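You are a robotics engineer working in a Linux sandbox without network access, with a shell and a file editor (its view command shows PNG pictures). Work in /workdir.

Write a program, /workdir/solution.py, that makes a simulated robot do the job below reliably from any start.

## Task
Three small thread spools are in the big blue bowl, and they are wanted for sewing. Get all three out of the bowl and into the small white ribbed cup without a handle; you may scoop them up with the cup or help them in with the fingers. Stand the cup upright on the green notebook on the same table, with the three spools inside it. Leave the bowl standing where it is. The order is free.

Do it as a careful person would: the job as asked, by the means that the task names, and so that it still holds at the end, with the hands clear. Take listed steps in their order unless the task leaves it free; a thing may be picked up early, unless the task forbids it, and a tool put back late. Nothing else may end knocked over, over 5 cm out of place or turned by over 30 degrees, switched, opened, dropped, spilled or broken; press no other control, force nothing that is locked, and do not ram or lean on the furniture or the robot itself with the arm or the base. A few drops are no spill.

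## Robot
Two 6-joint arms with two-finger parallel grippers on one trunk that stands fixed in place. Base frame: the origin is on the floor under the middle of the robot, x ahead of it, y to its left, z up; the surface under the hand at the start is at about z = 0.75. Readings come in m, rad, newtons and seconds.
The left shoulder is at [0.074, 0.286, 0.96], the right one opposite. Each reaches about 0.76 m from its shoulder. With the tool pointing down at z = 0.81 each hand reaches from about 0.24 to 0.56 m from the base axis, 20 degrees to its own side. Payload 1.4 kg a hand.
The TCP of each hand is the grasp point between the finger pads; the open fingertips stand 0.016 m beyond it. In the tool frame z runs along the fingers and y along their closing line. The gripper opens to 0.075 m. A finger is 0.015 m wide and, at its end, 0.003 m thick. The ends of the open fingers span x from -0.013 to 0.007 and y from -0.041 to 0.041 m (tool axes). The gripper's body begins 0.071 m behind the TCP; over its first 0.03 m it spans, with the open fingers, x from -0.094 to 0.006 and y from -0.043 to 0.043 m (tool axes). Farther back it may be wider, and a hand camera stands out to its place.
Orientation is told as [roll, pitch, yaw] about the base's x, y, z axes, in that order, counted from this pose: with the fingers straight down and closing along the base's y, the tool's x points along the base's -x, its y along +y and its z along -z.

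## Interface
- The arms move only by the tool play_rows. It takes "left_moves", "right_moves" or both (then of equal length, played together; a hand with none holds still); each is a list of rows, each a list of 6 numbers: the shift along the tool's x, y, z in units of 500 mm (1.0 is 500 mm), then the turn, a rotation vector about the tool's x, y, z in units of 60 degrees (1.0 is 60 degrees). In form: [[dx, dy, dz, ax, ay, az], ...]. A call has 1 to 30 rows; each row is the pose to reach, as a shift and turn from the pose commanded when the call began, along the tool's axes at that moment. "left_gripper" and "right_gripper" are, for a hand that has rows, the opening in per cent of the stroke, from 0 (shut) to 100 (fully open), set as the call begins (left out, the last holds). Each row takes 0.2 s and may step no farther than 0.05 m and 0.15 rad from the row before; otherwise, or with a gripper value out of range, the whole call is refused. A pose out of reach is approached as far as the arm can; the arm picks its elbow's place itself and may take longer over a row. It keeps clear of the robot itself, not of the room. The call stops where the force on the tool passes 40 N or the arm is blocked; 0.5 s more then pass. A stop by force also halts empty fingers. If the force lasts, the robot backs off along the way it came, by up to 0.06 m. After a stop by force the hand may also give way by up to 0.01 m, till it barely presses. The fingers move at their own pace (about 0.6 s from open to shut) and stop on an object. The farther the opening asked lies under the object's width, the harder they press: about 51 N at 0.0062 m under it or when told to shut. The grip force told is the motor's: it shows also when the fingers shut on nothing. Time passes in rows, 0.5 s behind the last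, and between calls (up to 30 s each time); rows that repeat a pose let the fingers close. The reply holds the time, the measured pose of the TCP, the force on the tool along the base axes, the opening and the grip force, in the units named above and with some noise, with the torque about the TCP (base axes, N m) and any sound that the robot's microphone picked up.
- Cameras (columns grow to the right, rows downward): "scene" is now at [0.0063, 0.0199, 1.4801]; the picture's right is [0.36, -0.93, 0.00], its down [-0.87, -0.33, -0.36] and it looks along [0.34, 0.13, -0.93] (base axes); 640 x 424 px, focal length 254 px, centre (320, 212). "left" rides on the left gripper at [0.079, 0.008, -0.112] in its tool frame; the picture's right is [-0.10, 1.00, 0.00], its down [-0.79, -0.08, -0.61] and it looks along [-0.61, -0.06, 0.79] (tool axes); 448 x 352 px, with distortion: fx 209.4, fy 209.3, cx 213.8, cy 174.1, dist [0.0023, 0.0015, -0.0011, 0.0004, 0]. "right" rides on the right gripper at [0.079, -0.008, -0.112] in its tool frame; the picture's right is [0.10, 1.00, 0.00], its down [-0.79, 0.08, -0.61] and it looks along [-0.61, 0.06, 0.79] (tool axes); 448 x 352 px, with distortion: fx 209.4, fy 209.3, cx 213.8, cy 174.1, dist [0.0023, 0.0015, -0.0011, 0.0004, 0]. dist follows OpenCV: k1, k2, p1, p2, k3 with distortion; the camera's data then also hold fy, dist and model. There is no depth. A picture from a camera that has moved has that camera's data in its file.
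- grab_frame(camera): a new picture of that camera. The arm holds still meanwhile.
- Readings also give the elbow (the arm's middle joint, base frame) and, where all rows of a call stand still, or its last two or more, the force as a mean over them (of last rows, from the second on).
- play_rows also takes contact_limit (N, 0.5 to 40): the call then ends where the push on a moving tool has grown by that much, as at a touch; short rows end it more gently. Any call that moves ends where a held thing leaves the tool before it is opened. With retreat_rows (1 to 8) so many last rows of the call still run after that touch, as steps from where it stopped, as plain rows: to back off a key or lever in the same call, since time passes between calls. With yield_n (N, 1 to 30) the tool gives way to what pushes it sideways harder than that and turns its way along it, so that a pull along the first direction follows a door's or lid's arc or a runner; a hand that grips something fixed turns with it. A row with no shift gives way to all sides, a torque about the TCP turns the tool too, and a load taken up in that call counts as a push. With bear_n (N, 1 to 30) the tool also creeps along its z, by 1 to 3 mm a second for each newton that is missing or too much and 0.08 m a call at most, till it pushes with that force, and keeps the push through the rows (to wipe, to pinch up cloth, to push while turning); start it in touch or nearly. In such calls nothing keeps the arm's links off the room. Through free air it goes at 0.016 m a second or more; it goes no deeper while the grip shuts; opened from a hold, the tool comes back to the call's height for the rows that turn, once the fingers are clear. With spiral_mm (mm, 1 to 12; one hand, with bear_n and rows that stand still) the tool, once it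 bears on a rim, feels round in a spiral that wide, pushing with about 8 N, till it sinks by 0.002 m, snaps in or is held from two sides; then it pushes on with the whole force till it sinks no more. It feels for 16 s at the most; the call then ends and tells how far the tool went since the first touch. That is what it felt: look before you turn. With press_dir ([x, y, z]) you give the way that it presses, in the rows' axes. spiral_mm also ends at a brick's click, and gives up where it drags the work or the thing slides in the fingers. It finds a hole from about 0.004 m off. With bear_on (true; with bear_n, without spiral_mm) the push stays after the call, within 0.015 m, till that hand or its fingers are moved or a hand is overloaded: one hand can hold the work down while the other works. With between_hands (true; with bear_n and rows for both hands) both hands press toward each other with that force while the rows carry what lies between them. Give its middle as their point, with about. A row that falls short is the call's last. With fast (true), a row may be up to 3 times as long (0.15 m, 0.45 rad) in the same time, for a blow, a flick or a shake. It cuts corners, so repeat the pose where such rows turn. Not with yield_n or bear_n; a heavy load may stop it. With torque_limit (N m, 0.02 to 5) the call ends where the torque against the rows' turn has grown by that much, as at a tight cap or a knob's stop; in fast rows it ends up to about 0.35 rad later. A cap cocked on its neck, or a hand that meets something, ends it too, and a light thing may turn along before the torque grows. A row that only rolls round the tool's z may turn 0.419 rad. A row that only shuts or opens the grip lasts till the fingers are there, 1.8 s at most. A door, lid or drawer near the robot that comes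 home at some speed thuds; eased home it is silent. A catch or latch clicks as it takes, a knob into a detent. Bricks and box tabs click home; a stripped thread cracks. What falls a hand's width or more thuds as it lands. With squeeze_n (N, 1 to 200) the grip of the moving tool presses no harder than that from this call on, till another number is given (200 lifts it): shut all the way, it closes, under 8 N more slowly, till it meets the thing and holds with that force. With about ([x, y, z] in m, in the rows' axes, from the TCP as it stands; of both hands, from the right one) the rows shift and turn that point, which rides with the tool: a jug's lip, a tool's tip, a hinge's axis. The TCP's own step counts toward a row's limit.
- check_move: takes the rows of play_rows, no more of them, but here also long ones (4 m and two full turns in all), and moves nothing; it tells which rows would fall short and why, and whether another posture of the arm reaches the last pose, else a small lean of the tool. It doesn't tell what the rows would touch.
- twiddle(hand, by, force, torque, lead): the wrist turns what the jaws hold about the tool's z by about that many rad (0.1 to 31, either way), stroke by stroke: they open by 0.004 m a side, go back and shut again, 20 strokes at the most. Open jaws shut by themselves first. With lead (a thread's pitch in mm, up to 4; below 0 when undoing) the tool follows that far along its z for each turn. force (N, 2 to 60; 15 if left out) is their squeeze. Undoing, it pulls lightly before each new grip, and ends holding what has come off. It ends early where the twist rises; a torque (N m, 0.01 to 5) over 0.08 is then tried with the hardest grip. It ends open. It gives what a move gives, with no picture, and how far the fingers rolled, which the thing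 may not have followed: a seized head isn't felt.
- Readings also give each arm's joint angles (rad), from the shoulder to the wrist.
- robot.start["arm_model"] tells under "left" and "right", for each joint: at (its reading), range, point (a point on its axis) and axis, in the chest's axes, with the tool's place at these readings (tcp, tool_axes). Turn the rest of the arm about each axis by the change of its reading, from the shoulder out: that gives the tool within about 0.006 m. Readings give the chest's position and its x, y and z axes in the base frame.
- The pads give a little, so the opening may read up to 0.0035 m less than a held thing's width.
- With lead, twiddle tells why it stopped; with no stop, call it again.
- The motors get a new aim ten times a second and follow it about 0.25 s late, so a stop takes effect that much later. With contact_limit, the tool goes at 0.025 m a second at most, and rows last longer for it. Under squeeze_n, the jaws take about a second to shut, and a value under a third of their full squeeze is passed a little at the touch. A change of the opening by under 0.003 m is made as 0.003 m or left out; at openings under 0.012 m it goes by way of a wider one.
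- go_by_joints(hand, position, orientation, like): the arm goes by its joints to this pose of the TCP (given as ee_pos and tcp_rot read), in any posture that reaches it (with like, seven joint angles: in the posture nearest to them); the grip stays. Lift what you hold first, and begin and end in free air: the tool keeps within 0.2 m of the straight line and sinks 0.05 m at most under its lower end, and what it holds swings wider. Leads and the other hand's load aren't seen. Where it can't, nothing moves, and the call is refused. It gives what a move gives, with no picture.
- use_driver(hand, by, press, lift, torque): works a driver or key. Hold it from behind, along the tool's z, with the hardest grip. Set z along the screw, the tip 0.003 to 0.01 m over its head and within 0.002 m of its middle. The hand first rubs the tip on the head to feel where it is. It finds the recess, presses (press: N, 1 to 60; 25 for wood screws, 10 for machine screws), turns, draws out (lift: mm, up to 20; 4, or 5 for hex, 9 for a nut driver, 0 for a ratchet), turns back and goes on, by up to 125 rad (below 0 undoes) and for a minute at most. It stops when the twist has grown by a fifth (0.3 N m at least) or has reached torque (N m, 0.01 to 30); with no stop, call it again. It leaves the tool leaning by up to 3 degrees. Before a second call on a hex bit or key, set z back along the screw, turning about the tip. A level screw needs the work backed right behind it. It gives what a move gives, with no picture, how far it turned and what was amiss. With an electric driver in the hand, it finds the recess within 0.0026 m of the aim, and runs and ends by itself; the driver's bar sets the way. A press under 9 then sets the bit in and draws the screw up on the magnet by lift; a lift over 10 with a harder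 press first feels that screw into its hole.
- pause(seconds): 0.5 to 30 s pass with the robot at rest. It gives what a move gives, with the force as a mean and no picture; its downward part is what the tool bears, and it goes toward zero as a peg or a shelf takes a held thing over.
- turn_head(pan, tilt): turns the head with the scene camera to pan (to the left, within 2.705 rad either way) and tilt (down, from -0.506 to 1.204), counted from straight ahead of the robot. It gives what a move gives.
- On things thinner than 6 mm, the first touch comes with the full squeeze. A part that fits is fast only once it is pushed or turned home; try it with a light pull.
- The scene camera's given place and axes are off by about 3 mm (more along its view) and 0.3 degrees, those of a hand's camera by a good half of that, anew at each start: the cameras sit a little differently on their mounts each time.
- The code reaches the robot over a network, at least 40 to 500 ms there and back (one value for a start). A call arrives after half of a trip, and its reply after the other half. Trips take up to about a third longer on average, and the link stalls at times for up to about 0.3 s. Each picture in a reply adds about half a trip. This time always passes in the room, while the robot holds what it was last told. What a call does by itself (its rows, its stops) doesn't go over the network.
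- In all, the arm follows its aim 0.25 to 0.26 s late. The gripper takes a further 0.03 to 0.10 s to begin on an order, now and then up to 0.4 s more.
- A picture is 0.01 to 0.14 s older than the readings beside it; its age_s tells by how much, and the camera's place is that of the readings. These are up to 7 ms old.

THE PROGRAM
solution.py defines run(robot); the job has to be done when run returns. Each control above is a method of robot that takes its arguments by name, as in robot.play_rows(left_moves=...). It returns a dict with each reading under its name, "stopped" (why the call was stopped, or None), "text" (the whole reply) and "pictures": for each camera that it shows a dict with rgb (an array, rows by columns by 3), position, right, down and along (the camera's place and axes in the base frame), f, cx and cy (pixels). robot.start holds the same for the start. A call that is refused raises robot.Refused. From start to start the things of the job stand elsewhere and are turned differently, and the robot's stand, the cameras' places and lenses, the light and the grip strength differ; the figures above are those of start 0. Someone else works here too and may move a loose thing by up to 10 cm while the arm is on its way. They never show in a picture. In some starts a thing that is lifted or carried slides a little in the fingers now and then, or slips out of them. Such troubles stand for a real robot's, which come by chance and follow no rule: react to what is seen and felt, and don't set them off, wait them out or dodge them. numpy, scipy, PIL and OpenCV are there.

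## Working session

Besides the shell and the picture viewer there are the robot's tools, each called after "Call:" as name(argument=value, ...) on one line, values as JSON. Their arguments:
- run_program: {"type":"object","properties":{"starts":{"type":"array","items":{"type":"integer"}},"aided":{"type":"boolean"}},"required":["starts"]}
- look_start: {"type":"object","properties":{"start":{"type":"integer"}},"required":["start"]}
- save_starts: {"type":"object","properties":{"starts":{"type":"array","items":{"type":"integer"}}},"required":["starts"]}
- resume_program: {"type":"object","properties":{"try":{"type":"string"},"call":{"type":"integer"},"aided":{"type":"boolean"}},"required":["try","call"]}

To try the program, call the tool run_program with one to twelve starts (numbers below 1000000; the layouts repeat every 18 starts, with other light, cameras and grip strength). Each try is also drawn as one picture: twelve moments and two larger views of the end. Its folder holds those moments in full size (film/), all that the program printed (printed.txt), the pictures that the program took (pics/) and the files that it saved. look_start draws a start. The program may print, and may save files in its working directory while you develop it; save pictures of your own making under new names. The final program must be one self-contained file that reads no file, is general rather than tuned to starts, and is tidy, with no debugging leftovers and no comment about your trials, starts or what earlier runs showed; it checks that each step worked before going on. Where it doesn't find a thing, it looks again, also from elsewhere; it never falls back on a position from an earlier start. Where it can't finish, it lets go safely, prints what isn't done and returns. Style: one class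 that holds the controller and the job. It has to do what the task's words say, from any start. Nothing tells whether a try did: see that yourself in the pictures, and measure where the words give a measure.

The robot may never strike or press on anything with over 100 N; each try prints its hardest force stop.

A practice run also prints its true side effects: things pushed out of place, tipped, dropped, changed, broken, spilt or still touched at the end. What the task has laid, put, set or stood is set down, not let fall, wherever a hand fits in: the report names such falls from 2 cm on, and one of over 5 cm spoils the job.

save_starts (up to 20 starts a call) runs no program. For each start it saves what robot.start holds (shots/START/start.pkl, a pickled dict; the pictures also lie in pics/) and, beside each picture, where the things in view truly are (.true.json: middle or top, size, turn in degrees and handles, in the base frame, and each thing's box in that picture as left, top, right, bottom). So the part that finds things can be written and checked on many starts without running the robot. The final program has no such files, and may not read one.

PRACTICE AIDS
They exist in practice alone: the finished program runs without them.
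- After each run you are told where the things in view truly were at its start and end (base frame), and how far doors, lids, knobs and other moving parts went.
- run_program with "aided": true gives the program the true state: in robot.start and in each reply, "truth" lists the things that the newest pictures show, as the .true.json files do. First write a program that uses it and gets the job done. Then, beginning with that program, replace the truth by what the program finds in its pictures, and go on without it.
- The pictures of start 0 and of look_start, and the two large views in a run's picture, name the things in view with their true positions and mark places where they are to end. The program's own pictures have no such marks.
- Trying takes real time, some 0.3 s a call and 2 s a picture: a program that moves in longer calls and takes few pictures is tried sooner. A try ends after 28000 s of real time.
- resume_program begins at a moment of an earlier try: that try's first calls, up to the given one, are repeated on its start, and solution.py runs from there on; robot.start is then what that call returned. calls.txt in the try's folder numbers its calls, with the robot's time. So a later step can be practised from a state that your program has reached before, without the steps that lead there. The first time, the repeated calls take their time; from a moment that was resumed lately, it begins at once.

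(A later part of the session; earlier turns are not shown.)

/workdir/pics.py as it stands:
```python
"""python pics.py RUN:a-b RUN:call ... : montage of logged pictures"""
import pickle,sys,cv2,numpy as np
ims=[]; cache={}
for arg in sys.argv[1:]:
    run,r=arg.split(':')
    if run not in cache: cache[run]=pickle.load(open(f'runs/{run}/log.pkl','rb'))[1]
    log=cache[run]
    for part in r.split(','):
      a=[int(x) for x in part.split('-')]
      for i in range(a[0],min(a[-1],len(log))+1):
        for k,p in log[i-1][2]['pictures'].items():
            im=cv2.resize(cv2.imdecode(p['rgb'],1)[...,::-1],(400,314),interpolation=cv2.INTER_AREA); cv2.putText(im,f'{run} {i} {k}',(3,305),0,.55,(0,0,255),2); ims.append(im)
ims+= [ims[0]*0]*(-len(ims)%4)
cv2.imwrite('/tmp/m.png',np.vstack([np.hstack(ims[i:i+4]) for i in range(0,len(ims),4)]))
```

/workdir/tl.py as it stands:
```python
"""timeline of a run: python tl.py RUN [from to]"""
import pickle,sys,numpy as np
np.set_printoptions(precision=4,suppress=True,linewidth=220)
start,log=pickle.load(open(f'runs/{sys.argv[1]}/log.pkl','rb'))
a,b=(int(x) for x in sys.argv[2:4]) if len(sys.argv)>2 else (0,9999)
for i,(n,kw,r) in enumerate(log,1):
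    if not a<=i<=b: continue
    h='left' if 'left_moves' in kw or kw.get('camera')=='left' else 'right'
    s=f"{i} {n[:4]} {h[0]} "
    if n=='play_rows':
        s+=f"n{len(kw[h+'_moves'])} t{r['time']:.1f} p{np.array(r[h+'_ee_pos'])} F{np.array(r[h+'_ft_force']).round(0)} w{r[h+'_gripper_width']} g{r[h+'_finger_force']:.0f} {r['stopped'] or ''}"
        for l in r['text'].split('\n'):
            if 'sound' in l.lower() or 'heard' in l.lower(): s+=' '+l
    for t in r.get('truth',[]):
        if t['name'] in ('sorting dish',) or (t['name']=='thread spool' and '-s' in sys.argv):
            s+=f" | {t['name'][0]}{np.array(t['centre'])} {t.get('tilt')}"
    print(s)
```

Call:
run_program(starts=[21,22,23,24,25,26], aided=true)

```text
start 21: the program ran to its end; ended at 374 s after 303 calls; force stops 0; side effects: none; picture: runs/012_start21/film.png
truly, at the start (base frame, m): thread spool middle [0.52, -0.03, 0.775], turned 90.0 degrees; sorting dish middle [0.495, -0.293, 0.773], turned -8.0 degrees; thread spool middle [0.52, 0.03, 0.775], turned 90.0 degrees; thread spool middle [0.47, 0.0, 0.775], turned 90.0 degrees; notebook middle [0.414, 0.36, 0.756], turned -111.0 degrees; washing bowl middle [0.5, 0.0, 0.781], turned 90.0 degrees; felt pen cap middle [0.681, -0.265, 0.888], turned -141.0 degrees; felt pen cap middle [0.681, -0.284, 0.894], turned -91.0 degrees; gel pen cap middle [0.692, -0.247, 0.882], turned 172.0 degrees; felt pen cap middle [0.692, -0.301, 0.886], turned -41.0 degrees; ballpoint pen cap middle [0.706, -0.237, 0.876], turned 127.0 degrees; felt pen middle [0.69, -0.281, 0.83], turned -91.0 degrees; permanent marker cap middle [0.72, -0.274, 0.877], turned 90.0 degrees; whiteboard marker cap middle [0.72,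 -0.291, 0.871], turned 28.0 degrees; felt pen middle [0.699, -0.295, 0.826], turned -41.0 degrees; pencil middle [0.724, -0.239, 0.84], turned 80.0 degrees
truly, at the end (base frame, m): thread spool middle [0.424, 0.342, 0.792], turned 109.0 degrees; sorting dish middle [0.402, 0.345, 0.786], turned 90.0 degrees; thread spool middle [0.401, 0.369, 0.792], turned 166.0 degrees; thread spool middle [0.388, 0.338, 0.792], turned -104.0 degrees; notebook middle [0.414, 0.36, 0.756], turned -111.0 degrees; rubber stamp middle [0.61, 0.485, 0.789], turned 105.0 degrees
truly, parts that move: roller drum turns from 0 (shut) to 360 (open) degrees: 0.6 at the start, 0.6 to 0.6 on the way, 0.6 at the end
[303] Done: the cup stands on the notebook with all three spools in it. 1

start 22: the program ran to its end; ended at 773 s after 536 calls; force stops 0; side effects: wash bowl was pushed out of place; wash bowl was to be left alone; picture: runs/012_start22/film.png
truly, at the start (base frame, m): thread spool middle [0.47, -0.13, 0.775], turned 90.0 degrees; sorting dish middle [0.503, -0.321, 0.773], turned 127.0 degrees; thread spool middle [0.47, -0.07, 0.775], turned 90.0 degrees; thread spool middle [0.42, -0.1, 0.775], turned 90.0 degrees; notebook middle [0.367, 0.238, 0.756], turned 126.0 degrees; washing bowl middle [0.45, -0.1, 0.781], turned 90.0 degrees; roller drum middle [0.575, 0.1, 0.766], turned to 0.6 degrees (shut 0.0, open 360.0); rubber roller middle [0.584, 0.034, 0.762], turned 98.0 degrees; felt pen cap middle [0.631, -0.365, 0.888], turned -141.0 degrees; gel pen cap middle [0.642, -0.347, 0.882], turned 172.0 degrees; felt pen cap middle [0.631, -0.384, 0.894], turned -91.0 degrees; ballpoint pen cap middle [0.656, -0.337, 0.876], turned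 127.0 degrees; lined note slip middle [0.575, 0.255, 0.75], its own corners [[0.607, 0.188, 0.75], [0.618, 0.315, 0.75], [0.543, 0.322, 0.75], [0.532, 0.195, 0.75]], 100% lying open; felt pen cap middle [0.642, -0.401, 0.886], turned -41.0 degrees; felt pen middle [0.64, -0.366, 0.827], turned -141.0 degrees
truly, at the end (base frame, m): thread spool middle [0.393, -0.094, 0.779], turned 176.0 degrees; sorting dish middle [0.391, -0.073, 0.773], turned 154.0 degrees; thread spool middle [0.407, -0.065, 0.779], turned 66.0 degrees; thread spool middle [0.48, -0.253, 0.768], turned -76.0 degrees; notebook middle [0.367, 0.238, 0.756], turned 126.0 degrees; rubber stamp middle [0.56, 0.385, 0.789], turned 105.0 degrees; ink pad lid middle [0.578, 0.578, 0.752], turned to 180.0 degrees (shut 0.0, open 180.0); plywood tag middle [0.59, 0.475, 0.751], turned 170.0 degrees
truly, parts that move: roller drum turns from 0 (shut) to 360 (open) degrees: 0.6 at the start, 0.6 to 0.6 on the way, 0.6 at the end; ink pad lid turns from 0 (shut) to 180 (open) degrees: 180 at the start, 180 to 180 on the way, 180 at the end
[536] Not done: 2 of the three spools were seen in the cup, which was not seen standing on the notebook.

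start 23: the program ran to its end; ended at 378 s after 300 calls; force stops 0; side effects: none; picture: runs/012_start23/film.png
truly, at the start (base frame, m): thread spool middle [0.52, -0.08, 0.775], turned 90.0 degrees; sorting dish middle [0.438, -0.339, 0.773], turned 133.0 degrees; thread spool middle [0.52, -0.02, 0.775], turned 90.0 degrees; thread spool middle [0.47, -0.05, 0.775], turned 90.0 degrees; notebook middle [0.424, 0.325, 0.756], turned 35.0 degrees; washing bowl middle [0.5, -0.05, 0.781], turned 90.0 degrees; roller drum middle [0.625, 0.15, 0.766], turned to 0.6 degrees (shut 0.0, open 360.0); rubber roller middle [0.634, 0.084, 0.762], turned 98.0 degrees; felt pen cap middle [0.681, -0.315, 0.888], turned -141.0 degrees; felt pen cap middle [0.681, -0.334, 0.894], turned -91.0 degrees; gel pen cap middle [0.692, -0.297, 0.882], turned 172.0 degrees; felt pen cap middle [0.692, -0.351, 0.886], turned -41.0 degrees; ballpoint pen cap middle [0.706, -0.287, 0.876], turned 127.0 degrees; lined note slip middle [0.625, 0.305, 0.75], its own corners [[0.657, 0.238, 0.75], [0.668, 0.365, 0.75], [0.593, 0.372, 0.75], [0.582, 0.245, 0.75]], 100% lying open; felt pen middle [0.69, -0.316, 0.827], turned -141.0 degrees; felt pen middle [0.69, -0.331, 0.83], turned -91.0 degrees
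truly, at the end (base frame, m): thread spool middle [0.444, 0.319, 0.792], turned 137.0 degrees; sorting dish middle [0.424, 0.322, 0.786], turned -127.0 degrees; thread spool middle [0.41, 0.311, 0.792], turned 144.0 degrees; thread spool middle [0.412, 0.342, 0.792], turned 145.0 degrees; notebook middle [0.424, 0.325, 0.756], turned 35.0 degrees
truly, parts that move: roller drum turns from 0 (shut) to 360 (open) degrees: 0.6 at the start, 0.6 to 0.6 on the way, 0.6 at the end; ink pad lid turns from 0 (shut) to 180 (open) degrees: 180 at the start, 180 to 180 on the way, 180 at the end
[300] Done: the cup stands on the notebook with all three spools in it. 2

start 24: the program ran to its end; ended at 380 s after 309 calls; force stops 0; side effects: none; picture: runs/012_start24/film.png
truly, at the start (base frame, m): thread spool middle [0.57, -0.08, 0.775], turned 90.0 degrees; sorting dish middle [0.535, -0.278, 0.773], turned 21.0 degrees; thread spool middle [0.57, -0.02, 0.775], turned 90.0 degrees; thread spool middle [0.52, -0.05, 0.775], turned 90.0 degrees; notebook middle [0.509, 0.269, 0.756], turned 19.0 degrees; washing bowl middle [0.55, -0.05, 0.781], turned 90.0 degrees; felt pen cap middle [0.731, -0.315, 0.888], turned -141.0 degrees; felt pen cap middle [0.731, -0.334, 0.894], turned -91.0 degrees; gel pen cap middle [0.742, -0.297, 0.882], turned 172.0 degrees; felt pen cap middle [0.742, -0.351, 0.886], turned -41.0 degrees
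truly, at the end (base frame, m): thread spool middle [0.529, 0.278, 0.792], turned -79.0 degrees; sorting dish middle [0.507, 0.271, 0.786], turned 96.0 degrees; thread spool middle [0.485, 0.275, 0.792], turned 71.0 degrees; thread spool middle [0.505, 0.294, 0.792], turned 143.0 degrees; notebook middle [0.509, 0.269, 0.756], turned 19.0 degrees
truly, parts that move: roller drum turns from 0 (shut) to 360 (open) degrees: 0.6 at the start, 0.6 to 0.6 on the way, 0.6 at the end
[309] Done: the cup stands on the notebook with all three spools in it. 3

start 25: the program ran to its end; ended at 926 s after 540 calls; force stops 0; side effects: wash bowl was pushed out of place; wash bowl was to be left alone; picture: runs/012_start25/film.png
truly, at the start (base frame, m): thread spool middle [0.52, -0.13, 0.775], turned 90.0 degrees; sorting dish middle [0.417, -0.335, 0.773], turned 80.0 degrees; thread spool middle [0.52, -0.07, 0.775], turned 90.0 degrees; thread spool middle [0.47, -0.1, 0.775], turned 90.0 degrees; notebook middle [0.416, 0.143, 0.756], turned 166.0 degrees; washing bowl middle [0.5, -0.1, 0.781], turned 90.0 degrees; felt pen cap middle [0.682, -0.365, 0.888], turned -141.0 degrees; felt pen cap middle [0.681, -0.383, 0.894], turned -91.0 degrees; gel pen cap middle [0.692, -0.347, 0.882], turned 172.0 degrees; ballpoint pen cap middle [0.706, -0.337, 0.876], turned 128.0 degrees; roller drum middle [0.625, 0.1, 0.766], turned to 0.6 degrees (shut 0.0, open 360.0); felt pen cap middle [0.692, -0.4, 0.886], turned -41.0 degrees; rubber roller middle [0.634, 0.034, 0.762], turned 98.0 degrees; felt pen middle [0.691, -0.366, 0.827], turned -141.0 degrees; felt pen middle [0.69, -0.381, 0.83], turned -91.0 degrees; permanent marker cap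 middle [0.72, -0.373, 0.877], turned 90.0 degrees
truly, at the end (base frame, m): thread spool middle [0.369, -0.087, 0.779], turned -131.0 degrees; sorting dish middle [0.362, -0.067, 0.773], turned 120.0 degrees; thread spool middle [0.375, -0.055, 0.779], turned 117.0 degrees; thread spool middle [0.547, -0.143, 0.768], turned -7.0 degrees; notebook middle [0.416, 0.143, 0.756], turned 166.0 degrees
truly, parts that move: roller drum turns from 0 (shut) to 360 (open) degrees: 0.6 at the start, 0.6 to 0.6 on the way, 0.6 at the end
[540] Not done: 2 of the three spools were seen in the cup, which was not seen standing on the notebook.

start 26: the program ran to its end; ended at 262 s after 209 calls; force stops 0; side effects: none; picture: runs/012_start26/film.png
truly, at the start (base frame, m): thread spool middle [0.47, -0.03, 0.775], turned 90.0 degrees; sorting dish middle [0.491, -0.152, 0.773], turned -64.0 degrees; thread spool middle [0.47, 0.03, 0.775], turned 90.0 degrees; thread spool middle [0.42, 0.0, 0.775], turned 90.0 degrees; notebook middle [0.402, 0.214, 0.756], turned -167.0 degrees; washing bowl middle [0.45, 0.0, 0.781], turned 90.0 degrees; felt pen cap middle [0.632, -0.265, 0.888], turned -141.0 degrees; gel pen cap middle [0.642, -0.247, 0.882], turned 172.0 degrees; rubber roller middle [0.584, 0.134, 0.762], turned 98.0 degrees; roller drum middle [0.575, 0.2, 0.766], turned to 0.6 degrees (shut 0.0, open 360.0); felt pen middle [0.64, -0.281, 0.83], turned -91.0 degrees; permanent marker cap middle [0.67, -0.273, 0.877], turned 90.0 degrees; pencil middle [0.674, -0.239, 0.84], turned 80.0 degrees; whiteboard marker cap middle [0.67, -0.291, 0.871], turned 28.0 degrees; felt pen middle [0.649, -0.295, 0.826], turned -41.0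 degrees; lamp cut-out middle [0.676, -0.025, 0.75], its own corners [[0.686, -0.052, 0.75], [0.689, -0.021, 0.75], [0.658, -0.014, 0.75], [0.671, -0.05, 0.75]], 100% lying open
truly, at the end (base frame, m): thread spool middle [0.412, 0.2, 0.792], turned 85.0 degrees; sorting dish middle [0.399, 0.212, 0.786], turned 3.0 degrees; thread spool middle [0.386, 0.215, 0.792], turned 68.0 degrees; thread spool middle [0.41, 0.233, 0.792], turned -149.0 degrees; notebook middle [0.402, 0.214, 0.756], turned -167.0 degrees; rubber stamp middle [0.56, 0.485, 0.789], turned 105.0 degrees; plywood tag middle [0.59, 0.575, 0.751], turned 170.0 degrees; ink pad lid middle [0.578, 0.678, 0.752], turned to 180.0 degrees (shut 0.0, open 180.0)
truly, parts that move: roller drum turns from 0 (shut) to 360 (open) degrees: 0.6 at the start, 0.6 to 0.6 on the way, 0.6 at the end; ink pad lid turns from 0 (shut) to 180 (open) degrees: 180 at the start, 180 to 180 on the way, 180 at the end
[209] Done: the cup stands on the notebook with all three spools in it. 1
```

```bash
cd /workdir; for s in 21 22 23 24 25 26; do echo "== $s"; grep -E "CHAOS|Setback|pick|stray" runs/012_start$s/notes.txt | cut -c1-210 | head -24; done
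```

```text
== 21
[58] pick (([0.4744, 0.0006, 0.7755]), ([0., 0., 1.])) gap 0.006716767572418975 1.0242494414803112
[72] CHAOS 1 2 0.7807915514413362 [ 0.4046 -0.034   0.8771]
[74] Setback: the spool has left the fingers.
[86] pick (([0.5231, 0.0325, 0.7755]), ([0., 0., 1.])) gap 0.006879576051953924 1.5944494328638883
[135] pick (([ 0.5251, -0.0274,  0.7755]), ([0., 0., 1.])) gap 0.01157031448289102 1.6941042798989185
[189] stray places [([0.4  , 0.084, 0.75 ]), ([ 0.332, -0.104,  0.75 ]), ([0.356, 0.7  , 0.75 ]), ([ 0.372, -0.136,  0.75 ]), ([0.392, 0.032, 0.75 ])] [np.float32(125.622955), np.float32(73.70711), np.float32(6
[191] pick (([0.404 , 0.0866, 0.7563]), ([0.042 , 0.9975, 0.0576])) gap 0.00598633779327695 9.531344605701927
== 22
[12] Setback: the cup has moved.
[72] pick (([ 0.4099, -0.1054,  0.7755]), ([0., 0., 1.])) gap 0.007755312777892851 0.9000000000000012
[83] CHAOS 1 2 0.30038722958932684 [ 0.388  -0.0725  0.8786]
[85] Setback: the spool has left the fingers.
[92] pick (([ 0.46  , -0.0753,  0.7755]), ([0., 0., 1.])) gap 0.006292316988617626 0.9000000000000012
[132] pick (([ 0.4598, -0.1352,  0.7755]), ([0., 0., 1.])) gap 0.004787859260991077 1.3636422217026756
[173] pick (([ 0.4152, -0.0852,  0.768 ]), ([ 0.775, -0.631,  0.034])) gap 0.009272638244723238 6.412988211351434
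[187] Setback: the fingers did not get round the spool.
[194] pick (([ 0.4112, -0.0963,  0.768 ]), ([ 0.7672, -0.6406,  0.0318])) gap 0.0003733690597341366 6.894897912066923
[200] Setback: the bowl is not seen where it was.
[207] pick (([ 0.4169, -0.1227,  0.768 ]), ([ 0.8757, -0.4815, -0.036 ])) gap -0.0019248291523355214 8.066021756993264
[217] Setback: the bowl is not seen where it was.
[224] pick (([ 0.4216, -0.1285,  0.768 ]), ([-0.9965,  0.068 ,  0.0495])) gap -0.001027214471902954 8.370770035629011
[226] Setback: the spool is not seen where it was.
[233] pick (([ 0.4217, -0.1287,  0.7681]), ([-0.9971,  0.0716,  0.0273])) gap -0.0018247451720750996 8.599743871258976
[239] Setback: the spool is not seen where it was.
[246] pick (([ 0.4211, -0.1335,  0.7679]), ([ 0.9993,  0.0088, -0.0358])) gap -0.0017761059964713968 8.952219472449865
[256] Setback: the bowl is not seen where it was.
[263] pick (([ 0.4317, -0.1472,  0.768 ]), ([-0.9984, -0.0229,  0.0526])) gap -0.00038957489522099516 8.10648965601844
[269] Setback: the spool is not seen where it was.
[276] pick (([ 0.4279, -0.1585,  0.7679]), ([-0.9991, -0.0178,  0.0379])) gap -0.0019195614988119195 8.54340385294319
[282] Setback: the spool is not seen where it was.
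[289] pick (([ 0.4277, -0.1595,  0.7679]), ([-0.9994, -0.0187,  0.0293])) gap -0.0018669585449629371 8.533818856453339
[293] Setback: the spool is not seen where it was.
== 23
[60] pick (([ 0.4711, -0.0507,  0.7755]), ([0., 0., 1.])) gap 0.007387332218430947 0.9000000000000012
[102] pick (([ 0.5213, -0.0215,  0.7755]), ([0., 0., 1.])) gap 0.009969764882490274 1.3391161044738018
[114] CHAOS 2 2 0.6672533805816309 [ 0.4225 -0.0258  0.8738]
[116] Setback: the spool has left the fingers.
[124] pick (([ 0.521 , -0.0819,  0.7755]), ([0., 0., 1.])) gap 0.005888468370150245 1.4324739506396529
[162] Setback: the spool did not go into the cup.
[204] pick (([ 0.5   , -0.0529,  0.7755]), ([0., 0., 1.])) gap 0.02790792650510062 1.1355907398905776
== 24
[60] Setback: the cup has moved.
[112] pick (([ 0.5191, -0.0481,  0.7755]), ([0., 0., 1.])) gap 0.006391144594782912 1.159504414958488
[157] pick (([ 0.5698, -0.0774,  0.7755]), ([0., 0., 1.])) gap 0.005896322852426689 1.7737190509410967
[194] pick (([ 0.5685, -0.0174,  0.7755]), ([0., 0., 1.])) gap 0.009913773937897519 1.842246332747953
[211] CHAOS 3 3 0.47750453985340735 [ 0.3849 -0.0086  0.8715]
[213] Setback: the spool has left the fingers.
[245] Setback: the left hand was stopped (stopped in row 3 (left hand): the held thing left the tool; the commanded pose is now the measured one).
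== 25
[53] pick (([ 0.4714, -0.0959,  0.7755]), ([0., 0., 1.])) gap 0.008013153396705212 0.9000000000000012
[66] CHAOS 1 2 0.2336110709850122 [ 0.4494 -0.0884  0.88  ]
[68] Setback: the spool has left the fingers.
[75] pick (([ 0.5213, -0.0679,  0.7755]), ([0., 0., 1.])) gap 0.007023875296902188 1.1757890754525844
[113] pick (([ 0.5204, -0.1282,  0.7755]), ([0., 0., 1.])) gap 0.006968940999978336 1.399999999999999
[150] pick (([ 0.5014, -0.0882,  0.7679]), ([-0.9923,  0.1227,  0.0144])) gap 0.006123392242476683 7.485421845535178
[162] Setback: the fingers did not get hold of the spool.
[170] pick (([ 0.4987, -0.085 ,  0.7682]), ([-0.9959,  0.0845,  0.0317])) gap -0.0006595333014832753 8.262357471385686
[176] Setback: the bowl is not seen where it was.
[183] pick (([ 0.4986, -0.0844,  0.7682]), ([-0.9953,  0.0953,  0.0141])) gap -0.0030685488961120803 9.00004779066956
[187] Setback: the spool is not seen where it was.
[194] pick (([ 0.4987, -0.0846,  0.7681]), ([-0.9944,  0.1046,  0.015 ])) gap 0.0040717397907226146 8.059302794105951
[221] Setback: the right hand could not be lined up.
[249] pick (([ 0.5047, -0.0999,  0.7679]), ([-0.0725, -0.997 ,  0.0267])) gap 0.003946744526121424 7.755455678620858
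[255] Setback: the bowl is not seen where it was.
[263] pick (([ 0.5045, -0.1   ,  0.768 ]), ([ 0.0771,  0.9964, -0.0365])) gap -0.003093830753346241 8.478053362579375
[273] Setback: the bowl has moved.
[281] pick (([ 0.4873, -0.1028,  0.7679]), ([ 0.0685,  0.9957, -0.0628])) gap -0.002646961064129763 8.35382666036676
[283] Setback: the spool is not seen where it was.
[291] pick (([ 0.4884, -0.1047,  0.7681]), ([-0.0544, -0.9982,  0.0263])) gap -0.0015569922843365984 8.815694507544187
[297] Setback: the bowl has moved.
[305] pick (([ 0.4768, -0.109 ,  0.768 ]), ([ 0.0731,  0.9967, -0.0366])) gap -0.0030535439860515127 8.46453365584512
[311] Setback: the spool is not seen where it was.
[319] pick (([ 0.4909, -0.1171,  0.7681]), ([ 0.041 ,  0.9966, -0.0721])) gap -0.0019868913792935473 8.181266227910438
== 26
[57] pick (([0.4136, 0.0023, 0.7755]), ([0., 0., 1.])) gap 0.006347008996644452 0.9000000000000012
[89] pick (([ 0.463 , -0.0287,  0.7755]), ([0., 0., 1.])) gap 0.009029598285648397 1.1164441371249663
[103] CHAOS 2 3 0.34044264149079895 [0.3064 0.0429 0.8664]
[105] Setback: the spool has left the fingers.
[114] pick (([0.4644, 0.0312, 0.7755]), ([0., 0., 1.])) gap 0.006130348257474914 1.4000000000000017
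```

```bash
cd /workdir && python ev.py 012_start22 012_start25 2>&1 | cut -c1-200 | head -70
```

```text
== 012_start22
11 sorting dish moved [ 0.503 -0.321  0.773] [0.045 0.037 0.   ] tcp [ 0.5   -0.281  0.842]
13 sorting dish moved [ 0.548 -0.284  0.773] [0.004 0.004 0.   ] tcp [ 0.5   -0.281  0.893]
84 spool tilts [90]
187 spool tilts [92]
188 spool tilts [90]
197 washing bowl moved [ 0.45  -0.103  0.781] [ 0.002 -0.002  0.006] tcp [ 0.431 -0.103  0.833]
197 spool tilts [94]
198 spool tilts [95]
199 washing bowl moved [ 0.452 -0.105  0.787] [-0.003  0.005  0.017] tcp [ 0.429 -0.102  0.823]
199 spool tilts [112]
201 washing bowl moved [ 0.449 -0.1    0.804] [-0.005  0.014 -0.023] tcp [ 0.431 -0.099  0.878]
201 spool tilts [90]
214 washing bowl moved [ 0.444 -0.084  0.782] [-0.012  0.006  0.027] tcp [ 0.43  -0.121  0.815]
214 spool tilts [99]
215 washing bowl moved [ 0.432 -0.078  0.809] [-0.003 -0.008  0.007] tcp [ 0.433 -0.124  0.804]
215 spool tilts [106]
216 washing bowl moved [ 0.429 -0.086  0.816] [-0.004  0.001 -0.001] tcp [ 0.433 -0.123  0.807]
216 spool tilts [102]
218 washing bowl moved [ 0.425 -0.085  0.815] [ 0.008  0.007 -0.034] tcp [ 0.433 -0.123  0.86 ]
218 spool tilts [90]
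236 washing bowl moved [ 0.433 -0.078  0.781] [-0.004 -0.005  0.   ] tcp [ 0.42  -0.125  0.8  ]
249 washing bowl moved [ 0.429 -0.083  0.781] [ 0.001 -0.003  0.004] tcp [ 0.439 -0.133  0.829]
249 spool tilts [91]
253 washing bowl moved [ 0.43  -0.086  0.785] [ 0.002 -0.002  0.011] tcp [ 0.444 -0.139  0.826]
253 spool tilts [99]
254 washing bowl moved [ 0.432 -0.088  0.796] [ 0.002 -0.003  0.013] tcp [ 0.44  -0.136  0.81 ]
254 spool tilts [108]
255 spool tilts [109]
257 washing bowl moved [ 0.435 -0.092  0.81 ] [ 0.004 -0.005 -0.029] tcp [ 0.442 -0.136  0.862]
257 spool tilts [90]
266 washing bowl moved [ 0.439 -0.097  0.781] [-0.002 -0.006  0.004] tcp [ 0.435 -0.141  0.804]
266 spool tilts [89]
267 washing bowl moved [ 0.437 -0.103  0.785] [-0.001 -0.005 -0.004] tcp [ 0.432 -0.143  0.805]
267 spool tilts [90]
279 washing bowl moved [ 0.435 -0.108  0.781] [ 0.    -0.004  0.   ] tcp [ 0.427 -0.155  0.802]
292 washing bowl moved [ 0.435 -0.112  0.781] [-0.003 -0.006  0.   ] tcp [ 0.426 -0.155  0.801]
312 washing bowl moved [ 0.432 -0.118  0.781] [ 0.004 -0.007  0.008] tcp [ 0.446 -0.165  0.818]
312 spool tilts [94]
314 spool tilts [95]
316 washing bowl moved [ 0.437 -0.127  0.79 ] [ 0.006 -0.007  0.009] tcp [ 0.451 -0.176  0.815]
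316 spool tilts [100]
318 washing bowl moved [ 0.443 -0.134  0.799] [ 0.007 -0.008  0.006] tcp [ 0.457 -0.188  0.817]
318 spool tilts [105]
320 washing bowl moved [ 0.45  -0.142  0.805] [ 0.008 -0.009 -0.024] tcp [ 0.477 -0.181  0.865]
320 spool tilts [90]
338 washing bowl moved [ 0.458 -0.151  0.781] [-0.002 -0.005  0.   ] tcp [ 0.455 -0.198  0.801]
383 washing bowl moved [ 0.458 -0.164  0.781] [ 0.    -0.005  0.   ] tcp [ 0.458 -0.206  0.782]
384 washing bowl moved [ 0.458 -0.169  0.781] [ 0.001 -0.006  0.   ] tcp [ 0.456 -0.205  0.771]
402 spool tilts [91]
404 washing bowl moved [ 0.461 -0.177  0.783] [ 0.003 -0.004 -0.001] tcp [ 0.469 -0.211  0.812]
404 spool tilts [90]
408 washing bowl moved [ 0.466 -0.183  0.781] [ 0.008 -0.01   0.   ] tcp [ 0.482 -0.226  0.813]
509 washing bowl moved [ 0.475 -0.194  0.781] [-0.003 -0.009  0.007] tcp [ 0.473 -0.237  0.807]
509 spool tilts [88]
513 washing bowl moved [ 0.472 -0.204  0.789] [-0.001 -0.002 -0.008] tcp [ 0.472 -0.236  0.862]
513 spool tilts [90]
531 washing bowl moved [ 0.471 -0.206  0.781] [-0.003 -0.005  0.   ] tcp [ 0.467 -0.252  0.8  ]
== 012_start25
67 spool tilts [90]
126 thread spool in hand [0.007 0.002 0.02 ] -> [-0.001 -0.004  0.022] tilt 0 2 w 0.0268 0.0268 at [0.371, -0.087, 0.856] rows 25
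162 spool tilts [89]
163 spool tilts [90]
209 thread spool in hand [-0.01   0.005  0.005] -> [-0.022 -0.001  0.007] tilt 90 132 w 0.0268 0.0268 at [0.337, -0.049, 0.85] rows 21
209 spool tilts [132]
211 spool tilts [130]
214 spool tilts [128]
217 spool tilts [130]
221 spool tilts [128]
223 thread spool in hand [-0.022 -0.     0.007] -> [-0.017  0.     0.007] tilt 128 112 w 0.0268 0.0268 at [0.501, -0.11, 0.856] rows 7
```

```bash
cd /workdir && awk -F'[][]' '$2>=168 && $2<=200' runs/012_start22/notes.txt | cut -c1-220; python tl.py 012_start22 173 188 -s | cut -c1-260; awk -F'[][]' '$2>=148 && $2<=163' runs/012_start25/notes.txt | cut -c1-220; python tl.py 012_start25 150 163 -s | cut -c1-260; python pics.py 012_start22:170-187 012_start25:150-163
```

```text
[171] inspect cup [(([ 0.0067, -0.0195, -0.017 ]), ([-0., -0.,  1.])), (([ 0.0129,  0.013 , -0.017 ]), ([-0., -0.,  1.]))]
[173] inspect bowl [(([-0.0243,  0.0201, -0.045 ]), ([-0.775,  0.631, -0.034]))]
[173] loading place [ 0.336 -0.008  0.75 ] cup [ 0.3377 -0.0082  0.796 ] True
[173] pick (([ 0.4152, -0.0852,  0.768 ]), ([ 0.775, -0.631,  0.034])) gap 0.009272638244723238 6.412988211351434
[177] home 0.034 [ 0.0003  0.0006 -0.0174] [-0.0106 -0.0032 -0.0027] [-0.0002  0.0001 -0.001 ]
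[181] home 0.034 [ 0.0005 -0.      0.    ] [-0.0111 -0.0033 -0.0036] [0.0007 0.0005 0.0024]
[187] left 0.015067269547038076 [-0.0023  0.0008 -0.0151]
[187] Setback: the fingers did not get round the spool.
[190] survey {'bowl': ([ 0.4397, -0.1081,  0.813 ]), 'cup': ([ 0.338 , -0.0081,  0.796 ])} (([0.3547, 0.2307, 0.763 ]), (2.2))
[192] inspect cup [(([ 0.007 , -0.0197, -0.017 ]), ([-0., -0.,  1.])), (([ 0.0131,  0.0128, -0.017 ]), ([-0., -0.,  1.]))]
[194] inspect bowl [(([-0.0285,  0.0118, -0.045 ]), ([-0.7672,  0.6406, -0.0318]))]
[194] loading place [ 0.304 -0.064  0.75 ] cup [ 0.338  -0.0081  0.796 ] True
[194] pick (([ 0.4112, -0.0963,  0.768 ]), ([ 0.7672, -0.6406,  0.0318])) gap 0.0003733690597341366 6.894897912066923
[199] home 0.034 [ 0.0003 -0.0014 -0.0197] [-0.0122 -0.002  -0.0017] [-0.0012  0.0014 -0.0113]
[200] Setback: the bowl is not seen where it was.
173 grab r  | t[ 0.353 -0.021  0.779] 0 | s[ 0.346 -0.002  0.773] 0 | t[0.359 0.011 0.779] 0 | t[ 0.425 -0.08   0.768] 90
174 play r n22 t213.5 p[ 0.4318 -0.088   0.8307] F[-4. -2.  1.] w0.0408 g0  | t[ 0.353 -0.021  0.779] 0 | s[ 0.346 -0.002  0.773] 0 | t[0.359 0.011 0.779] 0 | t[ 0.425 -0.08   0.768] 90
175 grab r  | t[ 0.353 -0.021  0.779] 0 | s[ 0.346 -0.002  0.773] 0 | t[0.359 0.011 0.779] 0 | t[ 0.425 -0.08   0.768] 90
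176 play r n2 t214.9 p[ 0.4316 -0.0875  0.8097] F[0. 0. 2.] w0.0408 g0  | t[ 0.353 -0.021  0.779] 0 | s[ 0.346 -0.002  0.773] 0 | t[0.359 0.011 0.779] 0 | t[ 0.425 -0.08   0.768] 90
177 play r n1 t215.7 p[ 0.4323 -0.0875  0.8143] F[10.  2. -2.] w0.0408 g0  | t[ 0.353 -0.021  0.779] 0 | s[ 0.346 -0.002  0.773] 0 | t[0.359 0.011 0.779] 0 | t[ 0.425 -0.08   0.768] 90
178 grab r  | t[ 0.353 -0.021  0.779] 0 | s[ 0.346 -0.002  0.773] 0 | t[0.359 0.011 0.779] 0 | t[ 0.425 -0.08   0.768] 90
179 play r n1 t217.0 p[ 0.4346 -0.0872  0.8144] F[-8. -2.  1.] w0.0408 g0  | t[ 0.353 -0.021  0.779] 0 | s[ 0.346 -0.002  0.773] 0 | t[0.359 0.011 0.779] 0 | t[ 0.425 -0.08   0.768] 90
180 play r n1 t217.8 p[ 0.4317 -0.0878  0.8135] F[-6. -2.  0.] w0.0408 g0  | t[ 0.353 -0.021  0.779] 0 | s[ 0.346 -0.002  0.773] 0 | t[0.359 0.011 0.779] 0 | t[ 0.425 -0.08   0.768] 90
181 play r n1 t218.5 p[ 0.4321 -0.088   0.8119] F[ 1.  2. -1.] w0.0408 g0  | t[ 0.353 -0.021  0.779] 0 | s[ 0.346 -0.002  0.773] 0 | t[0.359 0.011 0.779] 0 | t[ 0.425 -0.08   0.768] 90
182 play r n1 t219.3 p[ 0.4333 -0.0881  0.7982] F[-3. -0.  4.] w0.0406 g0  | t[ 0.353 -0.021  0.779] 0 | s[ 0.346 -0.002  0.773] 0 | t[0.359 0.011 0.779] 0 | t[ 0.425 -0.08   0.769] 90
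183 play r n1 t220.1 p[ 0.4338 -0.0871  0.7989] F[ 4.  0. -1.] w0.0408 g0  | t[ 0.353 -0.021  0.779] 0 | s[ 0.346 -0.002  0.773] 0 | t[0.359 0.011 0.779] 0 | t[ 0.425 -0.08   0.768] 90
184 play r n1 t221.1 p[ 0.434  -0.0881  0.7976] F[-8. -2.  6.] w0.0408 g0  | t[ 0.353 -0.021  0.779] 0 | s[ 0.346 -0.002  0.773] 0 | t[0.359 0.011 0.779] 0 | t[ 0.425 -0.08   0.768] 90
185 play r n1 t221.8 p[ 0.4342 -0.0872  0.7975] F[1. 1. 6.] w0.0408 g0  | t[ 0.353 -0.021  0.779] 0 | s[ 0.346 -0.002  0.773] 0 | t[0.359 0.011 0.779] 0 | t[ 0.425 -0.08   0.768] 90
186 play r n2 t222.9 p[ 0.4346 -0.0877  0.7963] F[-3. -1. 10.] w0.0408 g0  | t[ 0.353 -0.021  0.779] 0 | s[ 0.346 -0.002  0.773] 0 | t[0.359 0.011 0.779] 0 | t[ 0.425 -0.08   0.769] 90
187 play r n2 t223.9 p[ 0.4351 -0.0883  0.7954] F[ 7.  1. 12.] w0.0408 g0  | t[ 0.353 -0.021  0.779] 0 | s[ 0.346 -0.002  0.773] 0 | t[0.359 0.011 0.779] 0 | t[ 0.423 -0.083  0.771] 92
188 play r n5 t225.4 p[ 0.4361 -0.089   0.8485] F[-2. -1. -2.] w0.0408 g0  | t[ 0.353 -0.021  0.779] 0 | s[ 0.346 -0.002  0.773] 0 | t[0.359 0.011 0.779] 0 | t[ 0.42  -0.09   0.768] 90
[148] inspect cup [(([ 0.0129,  0.0115, -0.017 ]), ([-0.,  0.,  1.])), (([ 0.0068, -0.0206, -0.017 ]), ([-0., -0.,  1.]))]
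[150] inspect bowl [(([ 0.0011,  0.0094, -0.0451]), ([-0.9923,  0.1227,  0.0144]))]
[150] loading place [ 0.36  -0.072  0.75 ] cup [ 0.3599 -0.0645  0.796 ] True
[150] pick (([ 0.5014, -0.0882,  0.7679]), ([-0.9923,  0.1227,  0.0144])) gap 0.006123392242476683 7.485421845535178
[154] home 0.034 [-0.0015  0.0001 -0.0311] [-0.0005  0.0062  0.0045] [-0.0005 -0.0002 -0.001 ]
[156] home 0.034 [-0.0006  0.0002 -0.0001] [-0.0007  0.0057  0.0037] [-0.     -0.0003 -0.0012]
[161] left -0.00046838381560776465 [-0.0004 -0.0002  0.0005]
[162] Setback: the fingers did not get hold of the spool.
150 grab r  | t[ 0.369 -0.087  0.779] 0 | s[ 0.362 -0.067  0.773] 0 | t[ 0.375 -0.055  0.779] 0 | t[ 0.5   -0.09   0.768] 90
151 play r n4 t184.3 p[ 0.4909 -0.0931  0.8353] F[-2. -1.  0.] w0.0409 g0  | t[ 0.369 -0.087  0.779] 0 | s[ 0.362 -0.067  0.773] 0 | t[ 0.375 -0.055  0.779] 0 | t[ 0.5   -0.09   0.768] 90
152 grab r  | t[ 0.369 -0.087  0.779] 0 | s[ 0.362 -0.067  0.773] 0 | t[ 0.375 -0.055  0.779] 0 | t[ 0.5   -0.09   0.768] 90
153 play r n3 t186.0 p[ 0.4875 -0.0933  0.7996] F[-1.  0.  2.] w0.0409 g0  | t[ 0.369 -0.087  0.779] 0 | s[ 0.362 -0.067  0.773] 0 | t[ 0.375 -0.055  0.779] 0 | t[ 0.5   -0.09   0.768] 90
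154 play r n1 t186.8 p[ 0.4899 -0.0928  0.8052] F[-2. -2. -3.] w0.0409 g0  | t[ 0.369 -0.087  0.779] 0 | s[ 0.362 -0.067  0.773] 0 | t[ 0.375 -0.055  0.779] 0 | t[ 0.5   -0.09   0.768] 90
155 grab r  | t[ 0.369 -0.087  0.779] 0 | s[ 0.362 -0.067  0.773] 0 | t[ 0.375 -0.055  0.779] 0 | t[ 0.5   -0.09   0.768] 90
156 play r n1 t188.0 p[ 0.4893 -0.0923  0.8063] F[6. 3. 1.] w0.0409 g0  | t[ 0.369 -0.087  0.779] 0 | s[ 0.362 -0.067  0.773] 0 | t[ 0.375 -0.055  0.779] 0 | t[ 0.5   -0.09   0.768] 90
157 play r n1 t188.8 p[ 0.4886 -0.0929  0.7925] F[-0.  1.  2.] w0.0409 g0  | t[ 0.369 -0.087  0.779] 0 | s[ 0.362 -0.067  0.773] 0 | t[ 0.375 -0.055  0.779] 0 | t[ 0.5   -0.09   0.768] 90
158 play r n1 t189.6 p[ 0.4869 -0.0941  0.7792] F[ 1. -1.  2.] w0.0409 g0  | t[ 0.369 -0.087  0.779] 0 | s[ 0.362 -0.067  0.773] 0 | t[ 0.375 -0.055  0.779] 0 | t[ 0.5   -0.09   0.768] 90
159 play r n1 t190.3 p[ 0.4885 -0.0924  0.7819] F[ 2.  1. -2.] w0.0409 g0  | t[ 0.369 -0.087  0.779] 0 | s[ 0.362 -0.067  0.773] 0 | t[ 0.375 -0.055  0.779] 0 | t[ 0.5   -0.09   0.768] 90
160 play r n1 t191.1 p[ 0.4908 -0.0915  0.7704] F[-0.  0.  3.] w0.0409 g0  | t[ 0.369 -0.087  0.779] 0 | s[ 0.362 -0.067  0.773] 0 | t[ 0.375 -0.055  0.779] 0 | t[ 0.5   -0.09   0.768] 90
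161 play r n1 t191.9 p[ 0.4897 -0.0924  0.7706] F[-2. -1. -1.] w0.0409 g0  | t[ 0.369 -0.087  0.779] 0 | s[ 0.362 -0.067  0.773] 0 | t[ 0.375 -0.055  0.779] 0 | t[ 0.5   -0.09   0.768] 90
162 play r n3 t193.1 p[ 0.4904 -0.0922  0.7708] F[ 1.  1. -1.] w0.0157 g58  | t[ 0.369 -0.087  0.779] 0 | s[ 0.362 -0.067  0.773] 0 | t[ 0.375 -0.055  0.779] 0 | t[ 0.498 -0.089  0.768] 89
163 play r n3 t194.3 p[ 0.4905 -0.0925  0.7709] F[-2. -2. -1.] w0.0247 g0  | t[ 0.369 -0.087  0.779] 0 | s[ 0.362 -0.067  0.773] 0 | t[ 0.375 -0.055  0.779] 0 | t[ 0.498 -0.087  0.768] 90
```

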